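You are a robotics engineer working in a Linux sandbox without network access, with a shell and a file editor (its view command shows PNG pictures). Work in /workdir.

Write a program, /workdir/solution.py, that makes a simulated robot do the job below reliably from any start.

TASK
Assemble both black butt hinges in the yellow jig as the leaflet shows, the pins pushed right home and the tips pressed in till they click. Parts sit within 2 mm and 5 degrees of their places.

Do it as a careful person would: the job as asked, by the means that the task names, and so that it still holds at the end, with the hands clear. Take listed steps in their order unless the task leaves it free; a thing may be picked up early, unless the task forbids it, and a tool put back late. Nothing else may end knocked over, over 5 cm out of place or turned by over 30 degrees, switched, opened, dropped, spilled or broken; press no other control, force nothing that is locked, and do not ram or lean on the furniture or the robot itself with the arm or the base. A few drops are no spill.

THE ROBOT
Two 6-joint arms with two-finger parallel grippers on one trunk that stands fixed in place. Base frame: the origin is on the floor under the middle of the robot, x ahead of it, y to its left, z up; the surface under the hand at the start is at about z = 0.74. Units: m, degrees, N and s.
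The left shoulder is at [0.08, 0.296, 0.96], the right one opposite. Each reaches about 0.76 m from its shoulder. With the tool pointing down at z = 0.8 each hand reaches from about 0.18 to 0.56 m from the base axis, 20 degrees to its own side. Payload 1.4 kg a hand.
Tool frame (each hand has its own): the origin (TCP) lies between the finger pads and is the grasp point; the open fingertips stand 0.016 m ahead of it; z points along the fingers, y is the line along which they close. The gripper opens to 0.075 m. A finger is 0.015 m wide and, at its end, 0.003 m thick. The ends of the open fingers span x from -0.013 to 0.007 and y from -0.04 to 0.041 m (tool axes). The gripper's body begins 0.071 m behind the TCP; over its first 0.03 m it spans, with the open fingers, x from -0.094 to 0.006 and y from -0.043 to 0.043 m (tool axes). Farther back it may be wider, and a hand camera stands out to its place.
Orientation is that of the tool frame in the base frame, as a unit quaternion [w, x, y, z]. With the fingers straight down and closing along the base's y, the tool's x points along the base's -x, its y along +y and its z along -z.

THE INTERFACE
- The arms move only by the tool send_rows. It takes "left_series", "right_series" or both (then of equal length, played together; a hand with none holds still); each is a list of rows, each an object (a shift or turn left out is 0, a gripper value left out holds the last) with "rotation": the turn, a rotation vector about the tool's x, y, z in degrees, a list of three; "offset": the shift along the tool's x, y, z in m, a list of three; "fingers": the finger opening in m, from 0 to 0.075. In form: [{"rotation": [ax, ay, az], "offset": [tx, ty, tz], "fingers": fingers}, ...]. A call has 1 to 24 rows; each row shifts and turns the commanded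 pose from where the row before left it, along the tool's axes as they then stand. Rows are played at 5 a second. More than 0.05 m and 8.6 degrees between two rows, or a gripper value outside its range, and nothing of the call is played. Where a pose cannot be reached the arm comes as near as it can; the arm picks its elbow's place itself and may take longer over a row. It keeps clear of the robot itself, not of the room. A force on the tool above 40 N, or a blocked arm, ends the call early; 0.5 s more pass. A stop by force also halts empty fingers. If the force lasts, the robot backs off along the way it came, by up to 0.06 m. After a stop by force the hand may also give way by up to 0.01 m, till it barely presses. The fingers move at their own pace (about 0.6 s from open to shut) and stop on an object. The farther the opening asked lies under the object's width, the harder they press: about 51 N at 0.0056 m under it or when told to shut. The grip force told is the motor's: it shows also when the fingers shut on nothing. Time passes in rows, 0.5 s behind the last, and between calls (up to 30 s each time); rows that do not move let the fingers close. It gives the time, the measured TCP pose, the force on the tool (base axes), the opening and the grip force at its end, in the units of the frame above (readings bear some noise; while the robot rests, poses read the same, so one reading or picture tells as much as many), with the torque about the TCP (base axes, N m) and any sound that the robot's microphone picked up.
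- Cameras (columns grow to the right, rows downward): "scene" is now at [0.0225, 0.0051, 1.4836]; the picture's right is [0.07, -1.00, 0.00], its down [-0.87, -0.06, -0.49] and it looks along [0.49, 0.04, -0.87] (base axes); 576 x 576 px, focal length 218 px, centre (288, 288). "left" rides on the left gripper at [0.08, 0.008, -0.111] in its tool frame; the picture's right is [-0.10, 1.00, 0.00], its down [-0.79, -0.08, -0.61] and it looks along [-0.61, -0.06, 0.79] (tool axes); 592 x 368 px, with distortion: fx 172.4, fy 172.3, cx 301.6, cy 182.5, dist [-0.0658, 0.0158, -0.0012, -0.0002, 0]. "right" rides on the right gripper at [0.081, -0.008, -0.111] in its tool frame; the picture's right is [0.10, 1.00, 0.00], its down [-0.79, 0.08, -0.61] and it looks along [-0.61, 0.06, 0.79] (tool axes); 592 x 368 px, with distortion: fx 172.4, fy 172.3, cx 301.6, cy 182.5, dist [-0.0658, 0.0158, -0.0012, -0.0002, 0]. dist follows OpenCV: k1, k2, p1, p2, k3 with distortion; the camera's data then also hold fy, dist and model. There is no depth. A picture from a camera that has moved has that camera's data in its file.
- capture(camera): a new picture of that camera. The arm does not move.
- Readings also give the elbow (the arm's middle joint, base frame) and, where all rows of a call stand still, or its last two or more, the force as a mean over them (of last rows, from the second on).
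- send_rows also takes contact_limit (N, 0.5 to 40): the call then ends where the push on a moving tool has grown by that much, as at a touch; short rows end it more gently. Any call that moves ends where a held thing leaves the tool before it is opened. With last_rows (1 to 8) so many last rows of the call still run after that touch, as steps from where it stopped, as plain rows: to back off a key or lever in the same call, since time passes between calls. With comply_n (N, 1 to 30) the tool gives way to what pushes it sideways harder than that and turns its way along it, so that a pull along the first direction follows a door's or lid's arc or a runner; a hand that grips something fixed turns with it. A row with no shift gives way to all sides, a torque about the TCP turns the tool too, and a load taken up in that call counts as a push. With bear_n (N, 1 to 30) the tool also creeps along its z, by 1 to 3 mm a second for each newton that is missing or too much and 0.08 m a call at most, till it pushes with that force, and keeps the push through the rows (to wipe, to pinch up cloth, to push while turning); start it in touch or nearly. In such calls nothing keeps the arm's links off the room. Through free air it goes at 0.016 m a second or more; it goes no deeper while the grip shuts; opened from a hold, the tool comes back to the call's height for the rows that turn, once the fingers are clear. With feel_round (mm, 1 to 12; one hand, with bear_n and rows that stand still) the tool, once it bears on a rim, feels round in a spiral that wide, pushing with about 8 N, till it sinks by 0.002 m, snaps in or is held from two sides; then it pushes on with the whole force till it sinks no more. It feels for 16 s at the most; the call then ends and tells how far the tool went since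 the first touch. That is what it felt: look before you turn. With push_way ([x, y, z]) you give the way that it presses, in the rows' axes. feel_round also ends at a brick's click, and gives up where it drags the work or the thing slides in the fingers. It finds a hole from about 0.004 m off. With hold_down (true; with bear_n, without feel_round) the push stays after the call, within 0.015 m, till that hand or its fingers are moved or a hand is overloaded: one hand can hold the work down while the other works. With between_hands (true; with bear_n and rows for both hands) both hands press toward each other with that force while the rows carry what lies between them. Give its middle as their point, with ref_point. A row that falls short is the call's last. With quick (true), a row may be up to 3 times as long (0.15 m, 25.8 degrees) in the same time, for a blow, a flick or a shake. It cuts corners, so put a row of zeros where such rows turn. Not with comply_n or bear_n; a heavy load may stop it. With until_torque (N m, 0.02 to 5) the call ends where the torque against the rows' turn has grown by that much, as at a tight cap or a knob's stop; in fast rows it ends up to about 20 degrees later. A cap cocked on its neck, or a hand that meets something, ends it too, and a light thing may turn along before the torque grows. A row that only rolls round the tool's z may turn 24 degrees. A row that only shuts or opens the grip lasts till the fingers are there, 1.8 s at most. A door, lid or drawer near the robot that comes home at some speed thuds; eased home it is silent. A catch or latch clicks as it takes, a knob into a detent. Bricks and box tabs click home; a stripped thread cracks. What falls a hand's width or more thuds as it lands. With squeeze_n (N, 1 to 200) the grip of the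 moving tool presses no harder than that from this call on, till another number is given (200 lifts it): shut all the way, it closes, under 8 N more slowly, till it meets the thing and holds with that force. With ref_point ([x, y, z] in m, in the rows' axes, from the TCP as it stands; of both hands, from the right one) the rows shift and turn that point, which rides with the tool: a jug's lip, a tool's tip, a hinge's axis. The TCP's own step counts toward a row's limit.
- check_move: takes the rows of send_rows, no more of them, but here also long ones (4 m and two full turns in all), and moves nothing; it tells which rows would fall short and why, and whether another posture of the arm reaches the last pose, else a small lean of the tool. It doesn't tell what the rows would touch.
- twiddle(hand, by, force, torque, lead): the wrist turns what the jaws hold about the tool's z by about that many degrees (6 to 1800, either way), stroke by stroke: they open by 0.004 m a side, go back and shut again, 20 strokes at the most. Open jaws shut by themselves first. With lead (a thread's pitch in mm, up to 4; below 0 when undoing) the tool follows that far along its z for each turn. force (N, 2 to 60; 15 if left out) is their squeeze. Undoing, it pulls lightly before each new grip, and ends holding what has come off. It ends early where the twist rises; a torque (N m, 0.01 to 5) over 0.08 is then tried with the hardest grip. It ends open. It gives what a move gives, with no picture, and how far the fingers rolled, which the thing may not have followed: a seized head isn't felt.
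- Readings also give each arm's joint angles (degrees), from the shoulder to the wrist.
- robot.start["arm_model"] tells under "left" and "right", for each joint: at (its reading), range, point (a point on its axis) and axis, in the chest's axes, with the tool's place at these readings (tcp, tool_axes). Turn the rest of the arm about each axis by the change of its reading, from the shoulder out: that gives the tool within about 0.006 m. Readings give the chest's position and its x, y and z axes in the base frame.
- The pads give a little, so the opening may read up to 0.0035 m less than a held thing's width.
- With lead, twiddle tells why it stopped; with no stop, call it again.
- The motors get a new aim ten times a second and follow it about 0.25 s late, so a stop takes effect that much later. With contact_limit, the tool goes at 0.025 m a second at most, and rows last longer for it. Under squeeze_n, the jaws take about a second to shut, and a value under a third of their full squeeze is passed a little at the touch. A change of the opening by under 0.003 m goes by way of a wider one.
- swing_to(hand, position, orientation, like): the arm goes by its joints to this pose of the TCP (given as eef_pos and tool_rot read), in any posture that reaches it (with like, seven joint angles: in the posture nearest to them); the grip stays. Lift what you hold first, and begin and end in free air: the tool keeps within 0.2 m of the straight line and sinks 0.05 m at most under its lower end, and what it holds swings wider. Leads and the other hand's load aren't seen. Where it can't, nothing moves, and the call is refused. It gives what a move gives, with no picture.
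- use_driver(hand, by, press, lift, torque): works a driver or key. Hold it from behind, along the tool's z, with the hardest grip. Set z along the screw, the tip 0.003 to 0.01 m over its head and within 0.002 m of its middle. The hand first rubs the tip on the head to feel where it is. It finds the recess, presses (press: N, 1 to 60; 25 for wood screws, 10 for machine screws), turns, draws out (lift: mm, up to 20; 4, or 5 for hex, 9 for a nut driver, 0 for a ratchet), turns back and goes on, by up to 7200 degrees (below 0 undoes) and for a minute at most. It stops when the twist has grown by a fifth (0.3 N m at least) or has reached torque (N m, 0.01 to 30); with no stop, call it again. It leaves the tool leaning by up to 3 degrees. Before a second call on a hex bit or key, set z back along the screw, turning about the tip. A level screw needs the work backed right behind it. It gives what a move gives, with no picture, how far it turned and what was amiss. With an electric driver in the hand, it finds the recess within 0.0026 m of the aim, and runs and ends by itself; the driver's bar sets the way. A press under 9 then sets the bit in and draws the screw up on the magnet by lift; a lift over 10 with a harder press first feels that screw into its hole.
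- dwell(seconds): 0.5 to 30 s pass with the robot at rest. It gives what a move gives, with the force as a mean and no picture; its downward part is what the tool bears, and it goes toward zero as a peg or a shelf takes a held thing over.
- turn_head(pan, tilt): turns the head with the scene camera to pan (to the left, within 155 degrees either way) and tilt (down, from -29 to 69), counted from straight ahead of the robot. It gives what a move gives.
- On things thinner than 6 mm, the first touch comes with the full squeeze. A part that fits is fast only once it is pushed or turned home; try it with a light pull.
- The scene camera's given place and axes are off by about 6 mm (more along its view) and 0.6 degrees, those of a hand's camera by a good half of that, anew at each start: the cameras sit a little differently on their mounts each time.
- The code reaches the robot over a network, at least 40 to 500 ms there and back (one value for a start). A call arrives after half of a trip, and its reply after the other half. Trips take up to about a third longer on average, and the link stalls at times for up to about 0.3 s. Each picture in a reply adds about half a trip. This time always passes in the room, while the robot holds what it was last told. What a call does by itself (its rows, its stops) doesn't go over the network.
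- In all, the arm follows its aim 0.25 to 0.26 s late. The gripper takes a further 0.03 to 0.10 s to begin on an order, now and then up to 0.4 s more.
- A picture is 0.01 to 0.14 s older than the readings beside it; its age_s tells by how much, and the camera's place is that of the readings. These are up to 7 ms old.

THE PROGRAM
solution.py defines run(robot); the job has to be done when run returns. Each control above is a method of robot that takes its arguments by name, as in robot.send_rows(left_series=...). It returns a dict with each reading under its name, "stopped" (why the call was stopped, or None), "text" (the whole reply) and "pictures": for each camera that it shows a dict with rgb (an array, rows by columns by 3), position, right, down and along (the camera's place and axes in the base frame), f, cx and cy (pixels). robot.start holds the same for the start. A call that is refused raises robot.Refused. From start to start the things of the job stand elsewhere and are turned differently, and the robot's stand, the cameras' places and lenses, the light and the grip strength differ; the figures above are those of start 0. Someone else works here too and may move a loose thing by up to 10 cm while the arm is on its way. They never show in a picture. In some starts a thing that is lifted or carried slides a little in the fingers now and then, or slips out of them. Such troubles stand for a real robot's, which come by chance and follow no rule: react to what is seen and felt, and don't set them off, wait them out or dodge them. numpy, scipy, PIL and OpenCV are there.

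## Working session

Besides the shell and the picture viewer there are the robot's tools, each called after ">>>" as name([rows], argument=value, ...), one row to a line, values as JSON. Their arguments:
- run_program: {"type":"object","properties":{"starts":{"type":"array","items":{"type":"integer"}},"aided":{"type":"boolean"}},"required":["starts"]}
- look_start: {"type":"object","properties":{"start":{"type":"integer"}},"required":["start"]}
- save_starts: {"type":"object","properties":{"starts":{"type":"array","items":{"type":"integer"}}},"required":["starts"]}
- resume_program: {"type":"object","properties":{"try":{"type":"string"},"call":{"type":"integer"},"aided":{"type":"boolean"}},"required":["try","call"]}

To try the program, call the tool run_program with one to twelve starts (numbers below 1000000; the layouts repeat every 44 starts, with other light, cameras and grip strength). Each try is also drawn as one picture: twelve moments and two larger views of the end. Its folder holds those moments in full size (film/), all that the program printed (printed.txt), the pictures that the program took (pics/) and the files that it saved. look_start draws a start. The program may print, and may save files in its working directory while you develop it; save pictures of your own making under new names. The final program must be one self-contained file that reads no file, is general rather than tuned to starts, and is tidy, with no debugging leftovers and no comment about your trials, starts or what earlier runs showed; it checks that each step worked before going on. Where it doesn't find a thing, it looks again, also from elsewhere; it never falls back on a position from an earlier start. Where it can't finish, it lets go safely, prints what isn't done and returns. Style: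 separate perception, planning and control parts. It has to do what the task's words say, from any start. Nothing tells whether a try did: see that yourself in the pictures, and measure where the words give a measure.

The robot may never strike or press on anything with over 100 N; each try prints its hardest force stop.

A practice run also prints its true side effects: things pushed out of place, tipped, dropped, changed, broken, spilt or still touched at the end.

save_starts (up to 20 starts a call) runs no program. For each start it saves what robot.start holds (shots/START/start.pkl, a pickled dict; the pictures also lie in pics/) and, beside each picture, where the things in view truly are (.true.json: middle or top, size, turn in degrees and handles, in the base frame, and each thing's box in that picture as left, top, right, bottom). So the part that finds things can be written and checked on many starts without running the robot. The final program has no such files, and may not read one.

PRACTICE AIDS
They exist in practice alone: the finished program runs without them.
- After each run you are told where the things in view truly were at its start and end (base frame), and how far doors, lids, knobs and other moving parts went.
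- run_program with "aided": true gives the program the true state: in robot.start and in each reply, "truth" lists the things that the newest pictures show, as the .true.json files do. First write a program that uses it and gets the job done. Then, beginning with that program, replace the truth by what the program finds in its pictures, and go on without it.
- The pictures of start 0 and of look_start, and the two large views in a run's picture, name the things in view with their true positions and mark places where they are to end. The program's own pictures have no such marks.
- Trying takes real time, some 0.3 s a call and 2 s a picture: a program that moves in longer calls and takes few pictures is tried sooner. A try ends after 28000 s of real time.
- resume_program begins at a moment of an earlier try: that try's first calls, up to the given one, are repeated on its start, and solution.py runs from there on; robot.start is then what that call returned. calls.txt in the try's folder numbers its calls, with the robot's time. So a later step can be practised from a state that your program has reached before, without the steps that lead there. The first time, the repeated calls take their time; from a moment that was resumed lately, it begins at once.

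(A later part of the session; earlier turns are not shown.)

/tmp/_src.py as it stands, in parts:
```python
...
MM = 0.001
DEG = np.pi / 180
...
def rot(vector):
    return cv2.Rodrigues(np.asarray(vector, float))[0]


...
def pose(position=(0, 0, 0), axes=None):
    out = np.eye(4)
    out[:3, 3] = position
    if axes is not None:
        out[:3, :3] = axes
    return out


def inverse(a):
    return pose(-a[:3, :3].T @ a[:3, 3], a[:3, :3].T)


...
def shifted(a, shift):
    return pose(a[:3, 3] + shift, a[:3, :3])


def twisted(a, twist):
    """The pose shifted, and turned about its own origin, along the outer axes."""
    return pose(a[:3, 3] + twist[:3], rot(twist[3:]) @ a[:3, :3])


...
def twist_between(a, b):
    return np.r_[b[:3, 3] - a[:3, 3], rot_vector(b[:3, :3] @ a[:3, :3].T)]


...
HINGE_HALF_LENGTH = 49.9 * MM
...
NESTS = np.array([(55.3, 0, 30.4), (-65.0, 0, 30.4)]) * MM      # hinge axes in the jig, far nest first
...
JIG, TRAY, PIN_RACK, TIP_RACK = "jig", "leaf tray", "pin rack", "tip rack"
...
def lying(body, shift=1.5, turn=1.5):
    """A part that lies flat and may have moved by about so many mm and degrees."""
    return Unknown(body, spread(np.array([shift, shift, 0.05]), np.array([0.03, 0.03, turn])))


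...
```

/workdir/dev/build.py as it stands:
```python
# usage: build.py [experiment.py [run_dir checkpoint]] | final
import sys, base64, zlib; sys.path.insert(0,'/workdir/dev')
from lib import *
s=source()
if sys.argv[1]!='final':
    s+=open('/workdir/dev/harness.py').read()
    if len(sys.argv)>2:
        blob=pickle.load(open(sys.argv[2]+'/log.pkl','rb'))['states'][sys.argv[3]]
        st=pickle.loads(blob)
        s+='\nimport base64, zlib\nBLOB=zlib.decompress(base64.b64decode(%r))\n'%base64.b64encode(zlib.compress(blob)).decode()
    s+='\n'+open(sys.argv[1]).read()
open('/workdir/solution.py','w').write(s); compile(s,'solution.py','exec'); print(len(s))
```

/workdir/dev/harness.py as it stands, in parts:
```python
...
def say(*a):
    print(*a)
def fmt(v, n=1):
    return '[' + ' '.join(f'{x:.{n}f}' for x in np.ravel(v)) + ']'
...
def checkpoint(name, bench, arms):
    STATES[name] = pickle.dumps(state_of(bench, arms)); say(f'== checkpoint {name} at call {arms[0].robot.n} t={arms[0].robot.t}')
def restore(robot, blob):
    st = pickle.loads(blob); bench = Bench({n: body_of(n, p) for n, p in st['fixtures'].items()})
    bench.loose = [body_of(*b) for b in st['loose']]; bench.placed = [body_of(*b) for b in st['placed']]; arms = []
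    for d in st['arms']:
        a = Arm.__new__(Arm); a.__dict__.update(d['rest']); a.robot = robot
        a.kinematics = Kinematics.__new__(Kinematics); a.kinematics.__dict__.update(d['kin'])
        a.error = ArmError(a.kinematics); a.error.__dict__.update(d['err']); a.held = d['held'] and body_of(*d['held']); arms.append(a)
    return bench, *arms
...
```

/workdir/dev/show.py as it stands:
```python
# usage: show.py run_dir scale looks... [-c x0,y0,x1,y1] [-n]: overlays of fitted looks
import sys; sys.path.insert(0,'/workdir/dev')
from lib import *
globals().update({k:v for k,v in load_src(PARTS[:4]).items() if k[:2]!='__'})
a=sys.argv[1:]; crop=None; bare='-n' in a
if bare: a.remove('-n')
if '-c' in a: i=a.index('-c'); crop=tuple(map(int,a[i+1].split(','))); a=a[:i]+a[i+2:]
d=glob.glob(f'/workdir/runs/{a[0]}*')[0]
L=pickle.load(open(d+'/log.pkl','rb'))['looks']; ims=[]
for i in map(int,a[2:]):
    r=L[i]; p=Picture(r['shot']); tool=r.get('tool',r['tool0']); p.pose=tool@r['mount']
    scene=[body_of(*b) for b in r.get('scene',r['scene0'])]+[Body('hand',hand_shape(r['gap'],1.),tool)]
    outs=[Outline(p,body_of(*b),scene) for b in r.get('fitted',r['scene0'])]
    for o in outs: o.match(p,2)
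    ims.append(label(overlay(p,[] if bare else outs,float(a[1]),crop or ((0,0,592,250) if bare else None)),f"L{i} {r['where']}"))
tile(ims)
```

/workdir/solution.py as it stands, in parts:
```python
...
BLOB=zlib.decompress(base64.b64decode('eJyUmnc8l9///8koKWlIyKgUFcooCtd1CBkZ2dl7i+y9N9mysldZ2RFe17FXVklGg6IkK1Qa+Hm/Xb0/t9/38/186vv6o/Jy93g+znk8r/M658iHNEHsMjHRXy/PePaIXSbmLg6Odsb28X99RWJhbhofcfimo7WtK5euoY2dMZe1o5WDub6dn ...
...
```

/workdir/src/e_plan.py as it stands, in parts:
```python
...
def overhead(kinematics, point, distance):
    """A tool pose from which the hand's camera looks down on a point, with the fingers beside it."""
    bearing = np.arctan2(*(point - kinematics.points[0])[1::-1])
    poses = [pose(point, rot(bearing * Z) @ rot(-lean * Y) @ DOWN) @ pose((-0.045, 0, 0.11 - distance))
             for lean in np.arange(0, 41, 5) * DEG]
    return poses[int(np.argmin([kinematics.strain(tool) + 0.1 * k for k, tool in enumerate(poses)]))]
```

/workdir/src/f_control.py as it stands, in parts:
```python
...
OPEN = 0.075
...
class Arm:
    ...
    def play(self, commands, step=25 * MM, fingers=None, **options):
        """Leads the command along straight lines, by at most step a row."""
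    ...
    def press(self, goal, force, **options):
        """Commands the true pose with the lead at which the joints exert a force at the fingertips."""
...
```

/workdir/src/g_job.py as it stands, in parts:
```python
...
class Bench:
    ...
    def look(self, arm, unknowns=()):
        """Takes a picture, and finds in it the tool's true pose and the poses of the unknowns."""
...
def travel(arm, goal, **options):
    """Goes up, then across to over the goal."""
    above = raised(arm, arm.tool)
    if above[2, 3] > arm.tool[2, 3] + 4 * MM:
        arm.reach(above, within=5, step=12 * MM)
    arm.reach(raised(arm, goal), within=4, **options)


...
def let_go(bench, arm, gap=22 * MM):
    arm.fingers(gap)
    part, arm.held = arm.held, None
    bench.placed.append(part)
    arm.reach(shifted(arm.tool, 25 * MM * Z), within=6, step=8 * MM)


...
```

```bash
cd /workdir; cat runs/012_start0/printed.txt | cut -c1-260; ls runs/012_start0; cat runs/010_start0/printed.txt | cut -c1-260
```

```text
L0 c5 survey r surprise[-0.8 -11.9 0.5 0.0 0.8 1.4] sup 0.91/93 0.1s
three-knuckle leaf [13.1 691.6 24.5] 1.7
two-knuckle leaf [-34.9 690.8 24.5] 1.5
pin [24.0 -39.6 24.3] 0.2
pin [-23.8 -39.7 24.3] 0.3
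L1 c7 take r surprise[0.3 -1.6 -0.0 0.6 0.3 0.2] sup 0.91/97 0.92/27 moved[0.1 -1.1 -0.0 -0.0 -0.0 0.3] 0.1s
L2 c10 take r surprise[-0.4 1.1 0.0 0.2 0.6 0.7] sup 0.94/82 0.89/16 moved[-0.0 -0.2 -0.0 -0.0 -0.0 0.1] 0.1s
L3 c15 take r surprise[-0.2 -0.9 -0.2 -0.1 -0.1 -0.1] sup 0.86/96 0.98/9 slid[-0.0 0.2 -0.0 -0.2 -0.0 0.1] 0.1s
gap 0.0113 tool z [-0.01 0.42 -0.91]
L4 c18 run r surprise[-5.3 -1.1 -1.5 -0.1 0.2 0.0] sup 0.65/177 0.70/7 slid[-0.1 -0.0 0.6 0.8 0.0 0.1] injig[-2.3 -154.2 31.6 0.8 -4.4 0.1] 0.2s
L5 c20 run r surprise[0.4 -1.8 0.4 0.1 -0.0 -0.1] sup 0.61/143 0.95/10 slid[0.1 -0.2 0.1 0.3 -0.0 -0.0] injig[-0.5 -151.0 0.8 0.7 -3.7 -0.3] 0.2s
L6 c24 run r surprise[-0.4 0.9 0.1 -0.1 -0.2 0.0] sup 0.65/156 0.87/10 slid[0.1 -0.0 -0.1 -0.2 -0.0 -0.0] injig[0.4 -143.8 -0.2 -0.4 -4.1 0.0] 0.1s
== checkpoint mouth at call 29 t=101.0
88 miss [1.0 -2.1 1.3 0.4 -0.1 0.2] F [-0.9 -0.5 0.0] lead [1 3 2 1 -0 -0] gap 0.0113 []
80 miss [-0.9 -1.1 0.7 0.2 -0.1 0.1] F [-0.3 -0.1 -0.5] lead [2 4 1 0 -0 -0] gap 0.0113 []
L7 c32 run r surprise[-0.2 -1.4 -0.1 -0.0 -0.1 -0.2] sup 0.66/177 0.75/9 slid[-0.1 -0.1 0.2 0.5 -0.0 0.1] injig[-1.1 -132.5 0.9 0.7 -4.2 -0.1] 0.2s
70 miss [0.4 3.7 1.6 0.1 -0.1 0.0] F [-1.6 0.2 0.6] lead [2 1 -0 0 -0 -0] gap 0.0113 []
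60 miss [0.5 -0.4 1.3 0.1 0.1 0.2] F [-1.8 -1.3 -0.3] lead [1 1 -2 0 -0 -0] gap 0.0113 []
50 miss [0.2 1.1 0.8 0.3 0.3 -0.1] F [-5.1 -2.3 0.9] lead [1 0 -2 -0 -1 -0] gap 0.0113 []
L8 c36 run r surprise[-0.2 -1.4 0.7 0.0 -0.1 -0.2] sup 0.67/255 0.81/11 slid[-0.1 -0.5 0.1 1.1 -0.0 0.2] injig[-0.1 -100.7 1.6 1.4 -3.8 -0.2] 0.2s
40 miss [-0.1 -6.8 2.7 -0.2 0.6 -0.3] F [-2.2 -2.4 1.6] lead [1 7 -5 -0 -1 0] gap 0.0113 []
30 miss [0.1 3.5 0.4 -0.6 -0.6 -0.1] F [-1.3 -1.1 1.3] lead [1 4 -5 1 -1 0] gap 0.0113 []
20 miss [0.4 -0.1 0.4 -0.1 -0.2 -0.0] F [-1.1 -0.8 1.3] lead [1 4 -6 1 -0 0] gap 0.0113 []
L9 c40 run r surprise[-0.3 -1.2 -0.5 -0.1 -0.0 -0.3] sup 0.64/343 0.58/7 slid[-0.1 -0.2 0.1 0.4 -0.0 0.1] injig[0.1 -71.4 -0.0 0.2 -4.2 -0.2] 0.2s
== checkpoint in at call 40 t=113.4
calls.txt
film
film.png
log.pkl
pics
printed.txt
solution.py
jig [445.6 19.1] 0.1
leaf tray [444.3 313.3] 1.4
pin rack [452.9 -311.1] 0.1
tip rack [307.8 254.1] 1.7
L0 c8 survey l surprise[-10.2 -14.8 -0.4 -0.4 0.7 -0.8] sup 0.99/213 0.1s
three-knuckle leaf [22.2 66.7 24.5] 1.7
three-knuckle leaf [22.2 -66.7 24.5] 1.3
two-knuckle leaf [-25.8 67.0 24.5] 1.5
two-knuckle leaf [-25.9 -67.1 24.5] 1.3
== checkpoint surveyed at call 8 t=9.9
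L1 c10 take l surprise[1.9 -4.7 0.2 1.1 -0.3 -0.4] sup 0.99/284 0.89/78 moved[0.0 -0.2 -0.0 0.0 0.0 -0.3] 0.2s
L2 c13 take l surprise[0.8 -0.1 1.3 -0.1 -0.1 -0.1] sup 0.99/266 0.83/92 moved[0.2 0.3 -0.0 0.0 -0.0 0.2] 0.2s
L3 c21 take l surprise[0.1 0.8 -0.3 -0.1 -0.0 0.1] sup 0.99/201 0.88/91 slid[0.1 -0.0 -0.3 -0.4 0.2 0.2] 0.2s
L4 c25 lay_leaf l surprise[10.6 6.8 -1.9 0.9 -0.2 -1.2] sup 0.59/537 0.88/92 slid[0.1 -0.2 0.1 0.2 0.4 0.1] injig[13.1 7.6 30.1 1.2 -0.1 -1.1] 0.2s
L5 c31 lay_leaf l surprise[1.1 1.8 -0.6 0.1 0.0 -0.1] sup 0.55/615 0.87/85 slid[0.6 0.4 -2.2 1.5 1.4 0.0] injig[1.5 1.2 10.3 1.6 1.4 0.1] 0.3s
L6 c38 lay_leaf l surprise[0.2 -0.1 0.5 0.4 -0.1 -0.0] sup 0.59/624 0.88/85 slid[0.1 -0.3 -0.4 0.3 -0.5 0.1] injig[2.2 -1.5 5.1 0.2 -1.0 0.1] 0.2s
L7 c41 lay_leaf l surprise[0.5 -0.0 -0.2 0.1 -0.0 0.1] sup 0.56/616 0.85/74 moved[-2.7 1.8 -2.6 1.1 1.8 0.5] injig[-0.6 0.3 2.5 1.3 0.8 0.6] 0.3s
L8 c44 take l surprise[0.2 -1.8 0.8 -0.2 -0.0 0.0] sup 0.99/298 0.95/61 moved[0.0 0.3 -0.0 -0.0 -0.0 0.0] 0.2s
L9 c47 take l surprise[0.7 -0.4 0.5 -0.2 -0.2 -0.0] sup 0.99/276 0.88/62 moved[-0.2 -0.1 -0.0 -0.0 -0.0 -0.1] 0.2s
L10 c52 take l surprise[0.3 1.0 0.2 0.1 -0.2 0.3] sup 0.98/300 0.91/47 slid[-0.1 -1.3 0.5 -0.0 -0.3 0.0] 0.2s
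L11 c54 lay_leaf l surprise[1.7 0.5 1.0 -0.1 0.0 -0.1] sup 0.62/444 0.94/31 slid[0.0 -0.2 -0.2 -0.1 0.6 -0.1] injig[2.3 1.9 37.2 -0.1 -4.1 -0.4] 0.2s
L12 c57 lay_leaf l surprise[-0.4 0.2 -1.3 -0.0 0.1 0.0] sup 0.62/508 0.94/32 slid[-0.1 -0.3 -0.1 -0.1 -0.5 -0.2] injig[-0.4 -0.1 13.6 0.0 -4.3 -0.2] 0.2s
L13 c59 lay_leaf l surprise[0.8 0.7 1.0 0.1 -0.2 -0.0] sup 0.63/533 1.00/22 slid[0.1 0.3 -0.1 0.5 0.7 0.3] injig[-0.5 -0.1 2.3 0.5 -3.5 0.1] 0.3s
L14 c62 lay_leaf l surprise[-0.5 -0.7 -0.4 -0.0 -0.0 0.0] sup 0.62/481 1.00/24 moved[0.1 0.5 -0.4 0.2 0.4 0.2] injig[-0.5 0.4 1.8 0.7 -3.1 0.3] 0.2s
== checkpoint leaves at call 62 t=68.2
```

View /workdir/start0/pics/000_scene.png

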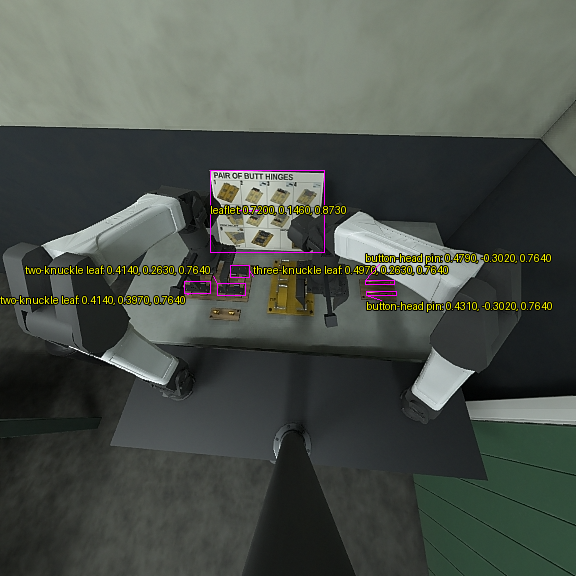

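```bash
cd /workdir; python3 dev/show.py 012 3 9 -c 130,0,470,230 -n; cp /tmp/a.png /tmp/b.png; python3 dev/show.py 012 4 9 -c 130,0,470,230
```

```text
(no output)
```

View /tmp/a.png

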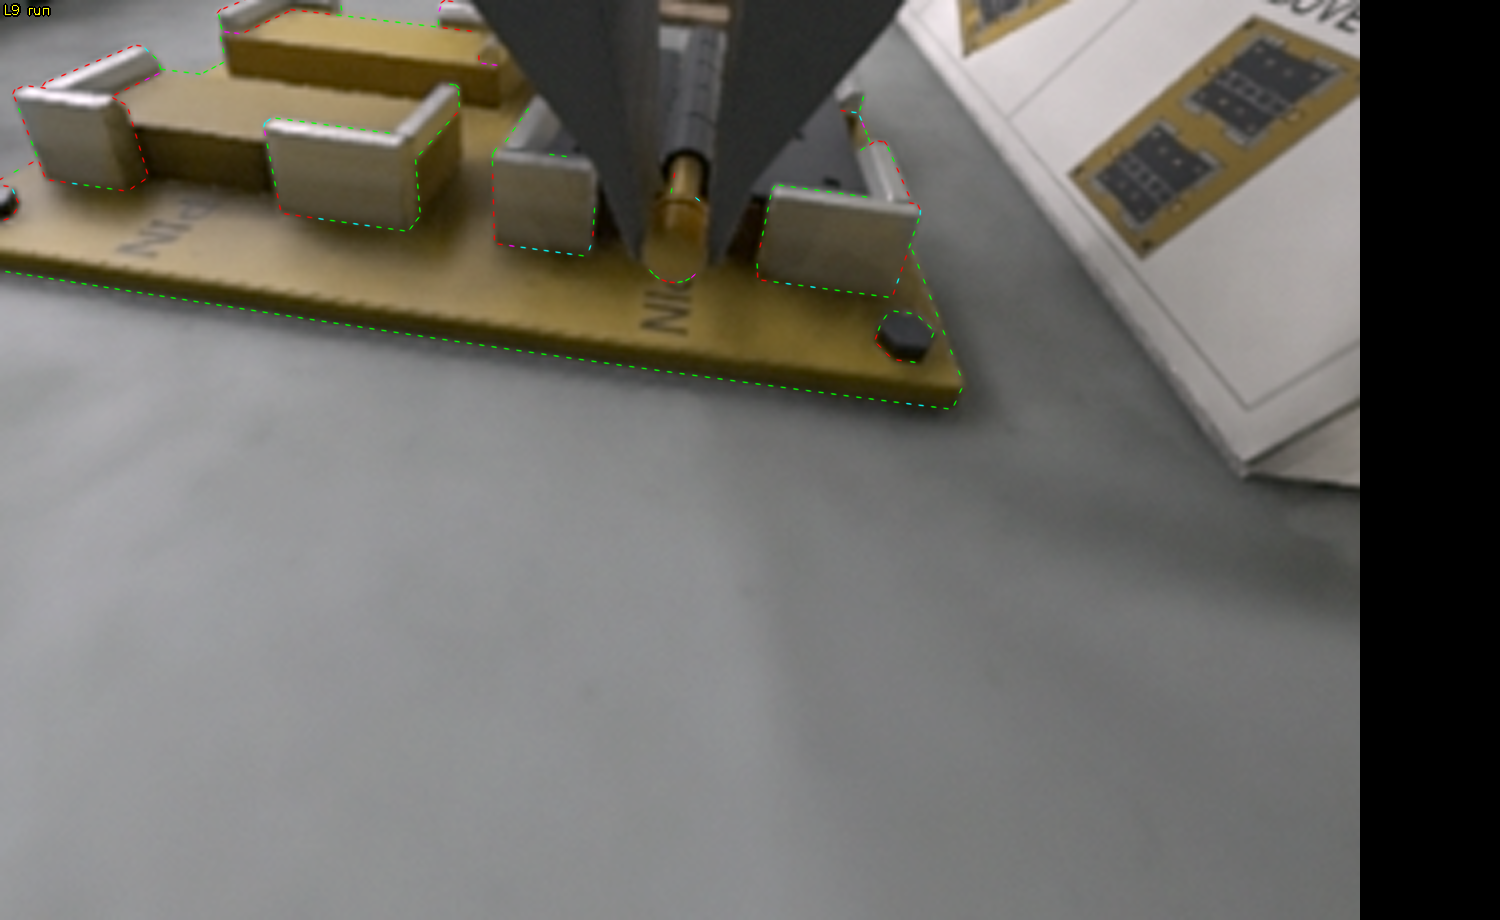

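View /workdir/runs/012_start0/film.png

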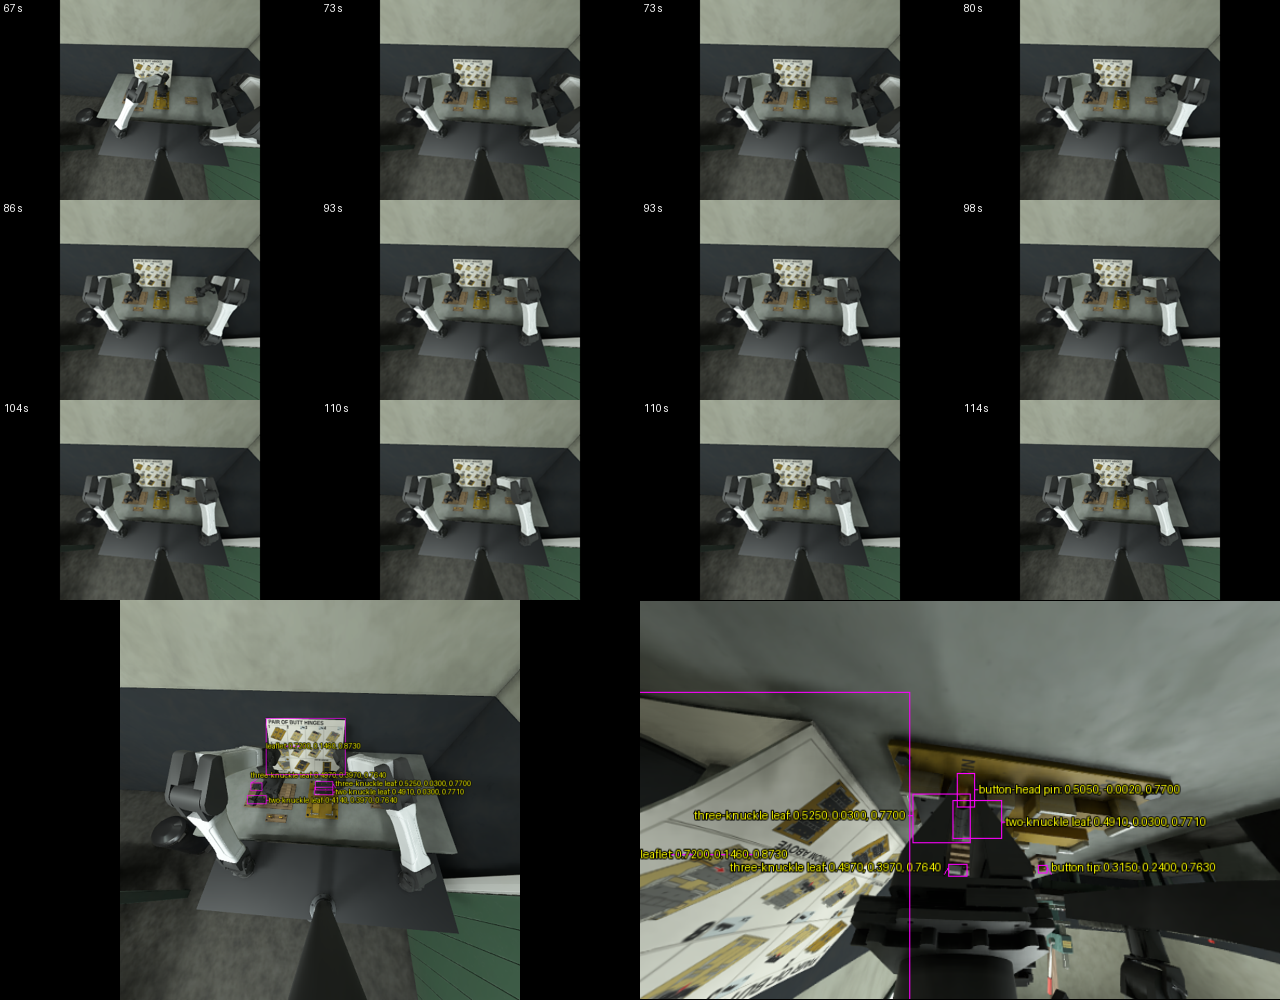

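```bash
cd /workdir; cut -c1-150 runs/012_start0/calls.txt | sed -n '1,3p;60,66p;98,110p'; python3 - <<'E'
import pickle
L=pickle.load(open('runs/012_start0/log.pkl','rb'))
c=L['calls'][-2]; print(c[1],c[2]); print(c[3]['text']); print([k for k in c[3]])
E
```

```text
1 1.2 s swing_to
2 1.3 s capture
3 3.3 s swing_to
60 66.8 s send_rows
61 68.2 s send_rows
62 67.5 s capture
63 68.5 s send_rows
64 71.5 s send_rows
65 72.6 s send_rows
66 75.3 s send_rows
98 108.5 s capture
99 110.3 s send_rows
100 112.1 s send_rows
101 113.4 s send_rows
102 113.5 s capture
send_rows {'right_series': [{'offset': [-0.0019335502157561413, 9.533829471630728e-05, 0.000981390597269538], 'rotation': [-0.20440759252625118, -0.20102954700404058, 0.06229060650136196]}, {'offset': [-0.001929991510115081, 9.392457946610921e-05, 0.0009885060829124548], 'rotation': [-0.204407592526251, -0.20102954700403977, 0.062290606501361735]}, {'offset': [-0.0019264094226000283, 9.2481628834018e-05, 0.0009956039456253674], 'rotation': [-0.20440759252625187, -0.20102954700403974, 0.062290606501361895]}]}
t: 113.4
left_eef_pos: [0.3594, 0.2581, 0.8717]
left_tool_rot: [0.009, 0.076, 0.997, 0.001]
left_force: [0.8, -0.3, 0.5]
left_torque: [-0.02, 0.0, 0.0]
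left_finger_gap: 0.0223
left_finger_force: 0.1
left_joint angles: [8.1, 19.6, 0.0, 106.5, 52.9, 90.2, -0.6]
left_elbow: [0.169, 0.2851, 1.2096]
right_eef_pos: [0.5032, -0.0455, 0.7828]
right_tool_rot: [0.169, -0.688, 0.696, 0.114]
right_force: [-1.1, -0.8, 1.3]
right_torque: [-0.02, 0.04, 0.04]
right_finger_gap: 0.0113
right_finger_force: 51.0
right_joint angles: [28.1, 53.7, 0.0, 71.5, 39.3, 72.0, -58.7]
right_elbow: [0.267, -0.1936, 1.1161]
right joints allow a turn about the tool's z of: [180.0, -50.0]
chest position: [0.0, 0.0, 0.96]
chest axes: [[1.0, 0.0, 0.0], [0.0, 1.0, 0.0], [0.0, 0.0, 1.0]]
head pan, tilt: [4.2, 60.7]
['stopped', 'text', 't', 'left_eef_pos', 'left_tool_rot', 'left_force', 'left_torque', 'left_finger_gap', 'left_finger_force', 'left_joint angles', 'left_elbow', 'right_eef_pos', 'right_tool_rot', 'right_force', 'right_torque', 'right_finger_gap', 'right_finger_force', 'right_joint angles', 'right_elbow', "right joints allow a turn about the tool's z of", 'chest position', 'chest axes', 'head pan, tilt']
```

```bash
cd /workdir; cat > dev/x4.py <<'E'
def status(arm, tag, goal):
    known = ('t:', 'left', 'right', 'chest', 'head')
    say(tag, 'miss', fmt(twist_between(goal, arm.tool) * U), 'F', fmt(arm.force), 'lead', fmt(twist_between(arm.reading, arm.command) * U, 0), 'gap', arm.gap, [l for l in arm.reply['text'].split('\n') if not l.startswith(known)])
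@guarded
def run(robot):
    bench, left, arm = restore(robot, BLOB)
    jig = bench.fixtures[JIG].pose
    seat = jig @ pose(NESTS[0] - HINGE_HALF_LENGTH * Y)
    arrival = seat @ pose(axes=rot(-4 * DEG * Y))
    hold = arm.hold
    at = lambda d, up=0: shifted(arrival @ pose(-d * MM * Y), up * MM * Z) @ inverse(hold)
    for d in (12, 6, 1):
        arm.play([twisted(arm.command, twist_between(arm.tool, at(d)))], step=3 * MM); status(arm, d, at(d)); bench.look(arm)
    for f in (4, 8, 12, 16, 20, 25):
        arm.press(at(0), f * jig[:3, 1], step=5 * MM); status(arm, f'F{f}', at(0))
        if f in (8, 16, 25): bench.look(arm)
    for f in (16, 8, 0):
        arm.press(at(0), f * jig[:3, 1], step=5 * MM); status(arm, f'F{f}', at(0))
    bench.look(arm)
    pin = arm.held
    let_go(bench, arm)
    bench.look(arm, [lying(pin, 2, 0.1)])
    travel(arm, overhead(arm.kinematics, seat[:3, 3], 0.16), fingers=OPEN)
    bench.look(arm, [lying(pin, 2, 0.1)])
    travel(arm, overhead(arm.kinematics, bench.fixtures[PIN_RACK].pose[:3, 3], 0.24))
    checkpoint('home', bench, (left, arm))
E
python3 dev/build.py dev/x4.py runs/012_start0 in
```

```text
186610
```

>>> resume_program(try="012_start0", call=102)

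```text
start 0: the program ran to its end; ended at 123 s after 4 calls; force stops 0; side effects: butt pin is still touched; picture: runs/013_start0/film.png
truly, at the start (base frame, m): three-knuckle leaf middle [0.497, 0.397, 0.764], turned 8.0 degrees; two-knuckle leaf middle [0.414, 0.397, 0.764], turned 179.0 degrees; button-head pin middle [0.431, -0.302, 0.764], turned 10.0 degrees; three-knuckle leaf middle [0.497, 0.263, 0.764], turned 8.0 degrees; two-knuckle leaf middle [0.414, 0.263, 0.764], turned 179.0 degrees; button-head pin middle [0.479, -0.302, 0.764], turned 10.0 degrees; button tip middle [0.315, 0.296, 0.763], turned 90.0 degrees; button tip middle [0.315, 0.24, 0.763], turned 90.0 degrees; leaflet middle [0.72, 0.146, 0.873], turned -89.0 degrees
truly, at the end (base frame, m): three-knuckle leaf middle [0.497, 0.397, 0.764], turned 8.0 degrees; two-knuckle leaf middle [0.414, 0.397, 0.764], turned 179.0 degrees; three-knuckle leaf middle [0.524, 0.03, 0.77], turned -43.0 degrees; two-knuckle leaf middle [0.49, 0.03, 0.77], turned -177.0 degrees; button-head pin middle [0.493, -0.074, 0.754], turned 133.0 degrees; leaflet middle [0.72, 0.146, 0.873], turned -89.0 degrees
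12 miss [-4.6 -72.3 -11.9 -12.1 3.3 -5.4] F [-6.2 -15.1 2.5] lead [6 77 7 13 -4 6] gap 0.0116 []
L0 c2 run r surprise[1.4 -5.7 -0.5 -0.4 0.3 -0.2] sup 0.64/111 1.00/10 slid[-0.1 0.3 0.8 1.1 -0.0 0.4] injig[-3.4 -142.5 -13.4 -11.6 -0.4 -4.8] 0.2s
   !! call 4 stopped: stopped in row 5 (right hand): the arm was blocked; the commanded pose is now the measured one
Traceback (most recent call last):
  File "solution.py", line 1188, in run
    body(Spy(robot))
    ~~~~^^^^^^^^^^^^
  File "solution.py", line 1210, in run
    arm.play([twisted(arm.command, twist_between(arm.tool, at(d)))], step=3 * MM); status(arm, d, at(d)); bench.look(arm)
    ~~~~~~~~^^^^^^^^^^^^^^^^^^^^^^^^^^^^^^^^^^^^^^^^^^^^^^^^^^^^^^^^^^^^^^^^^^^^^
  File "solution.py", line 950, in play
    raise Trouble(f"the {self.name} arm stopped: {self.reply['stopped']}")
<run_path>.Trouble: the right arm stopped: stopped in row 5 (right hand): the arm was blocked; the commanded pose is now the measured one
```

```bash
cd /workdir; python3 dev/show.py 013 3 0 -c 100,0,500,230 -n; tail -5 runs/013_start0/calls.txt; python3 - <<'E'
import pickle
for r in ('010','011','012','013'):
    L=pickle.load(open(f'runs/{r}_start0/log.pkl','rb'))
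    for c in (L['calls'][0],L['calls'][-2]):
        d=c[3]; print(r,c[0],c[1],d.get('t'),d.get('left_eef_pos'),d.get('right_eef_pos'))
E
diff <(cut -d' ' -f1-4 runs/012_start0/calls.txt) <(cut -d' ' -f1-4 runs/013_start0/calls.txt) | head -20
```

```text
102 113.3 s capture
103 114.9 s send_rows
104 115.0 s capture
105 120.7 s send_rows
106 122.8 s send_rows
010 1 swing_to 1.2 [0.2734, 0.4022, 0.9691] [0.2692, -0.048, 0.9649]
010 61 send_rows 68.2 [0.4999, 0.0482, 0.8093] [0.2716, -0.4016, 0.9694]
011 1 send_rows 71.1 [0.5003, 0.0481, 0.8094] [0.4093, -0.1328, 0.816]
011 22 send_rows 93.7 [0.5005, 0.0474, 0.8108] [0.4137, -0.1184, 0.7588]
012 1 send_rows 68.5 [0.4999, 0.049, 0.8149] [0.2716, -0.4015, 0.9695]
012 39 send_rows 113.4 [0.3594, 0.2581, 0.8717] [0.5032, -0.0455, 0.7828]
013 1 send_rows 114.9 [0.3596, 0.2582, 0.8717] [0.4986, -0.1094, 0.7703]
013 3 send_rows 120.7 [0.3596, 0.2583, 0.8717] [0.4966, -0.103, 0.7601]
66,68c66,68
< 66 75.3 s send_rows
< 67 75.4 s capture
< 68 79.7 s send_rows
---
> 66 75.2 s send_rows
> 67 75.3 s capture
> 68 79.9 s send_rows
70,73c70,73
< 70 81.7 s send_rows
< 71 82.5 s send_rows
< 72 82.7 s capture
< 73 83.7 s send_rows
---
> 70 81.8 s send_rows
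> 71 82.6 s send_rows
> 72 82.8 s capture
> 73 83.8 s send_rows
75,76c75,76
< 75 86.2 s send_rows
```

View /tmp/a.png

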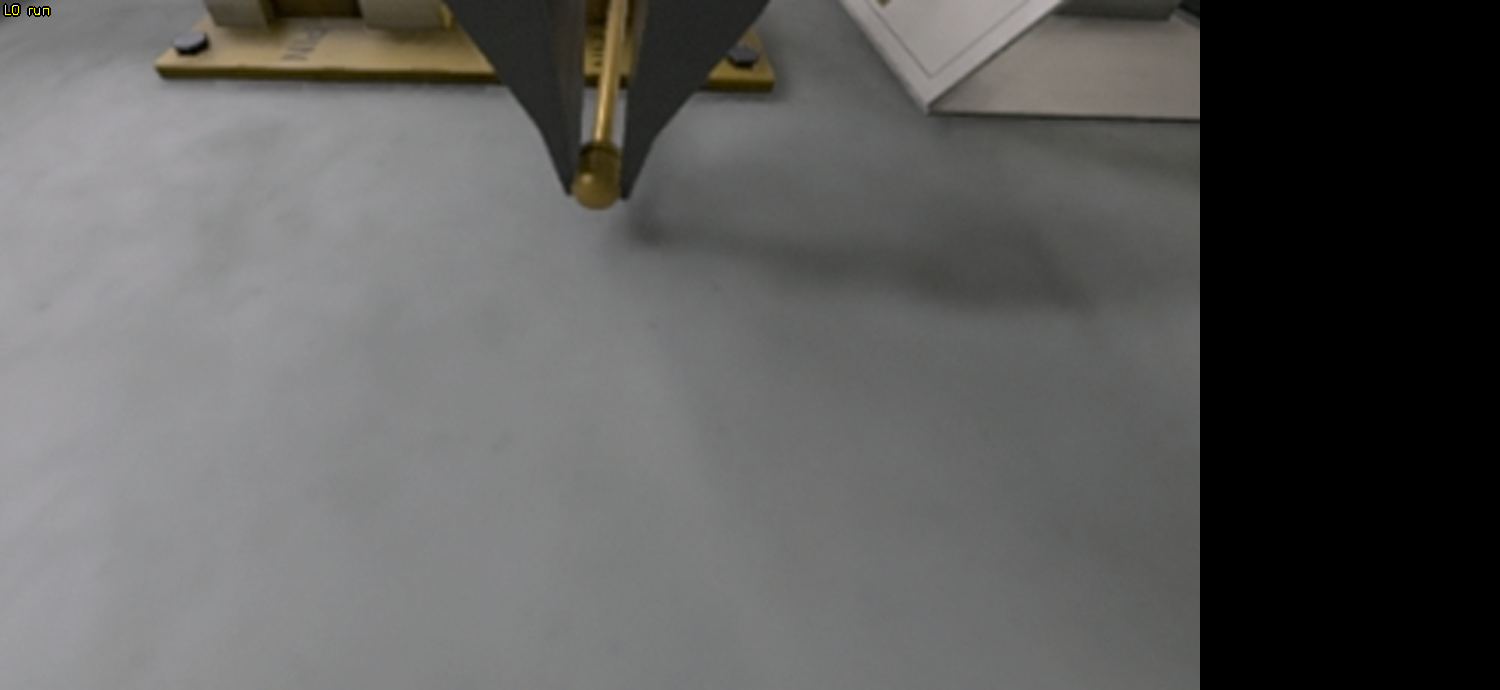

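```bash
cd /workdir; python3 dev/show.py 012 6 4 6 7 -c 260,150,342,270 -n; cp /tmp/a.png /tmp/b.png;  python3 dev/show.py 012 6 4 6 7 -c 260,150,342,270; python3 -c "
import cv2,numpy as np
cv2.imwrite('/tmp/a.png',np.vstack([cv2.imread('/tmp/b.png'),cv2.imread('/tmp/a.png')]))"
```

```text
(no output)
```

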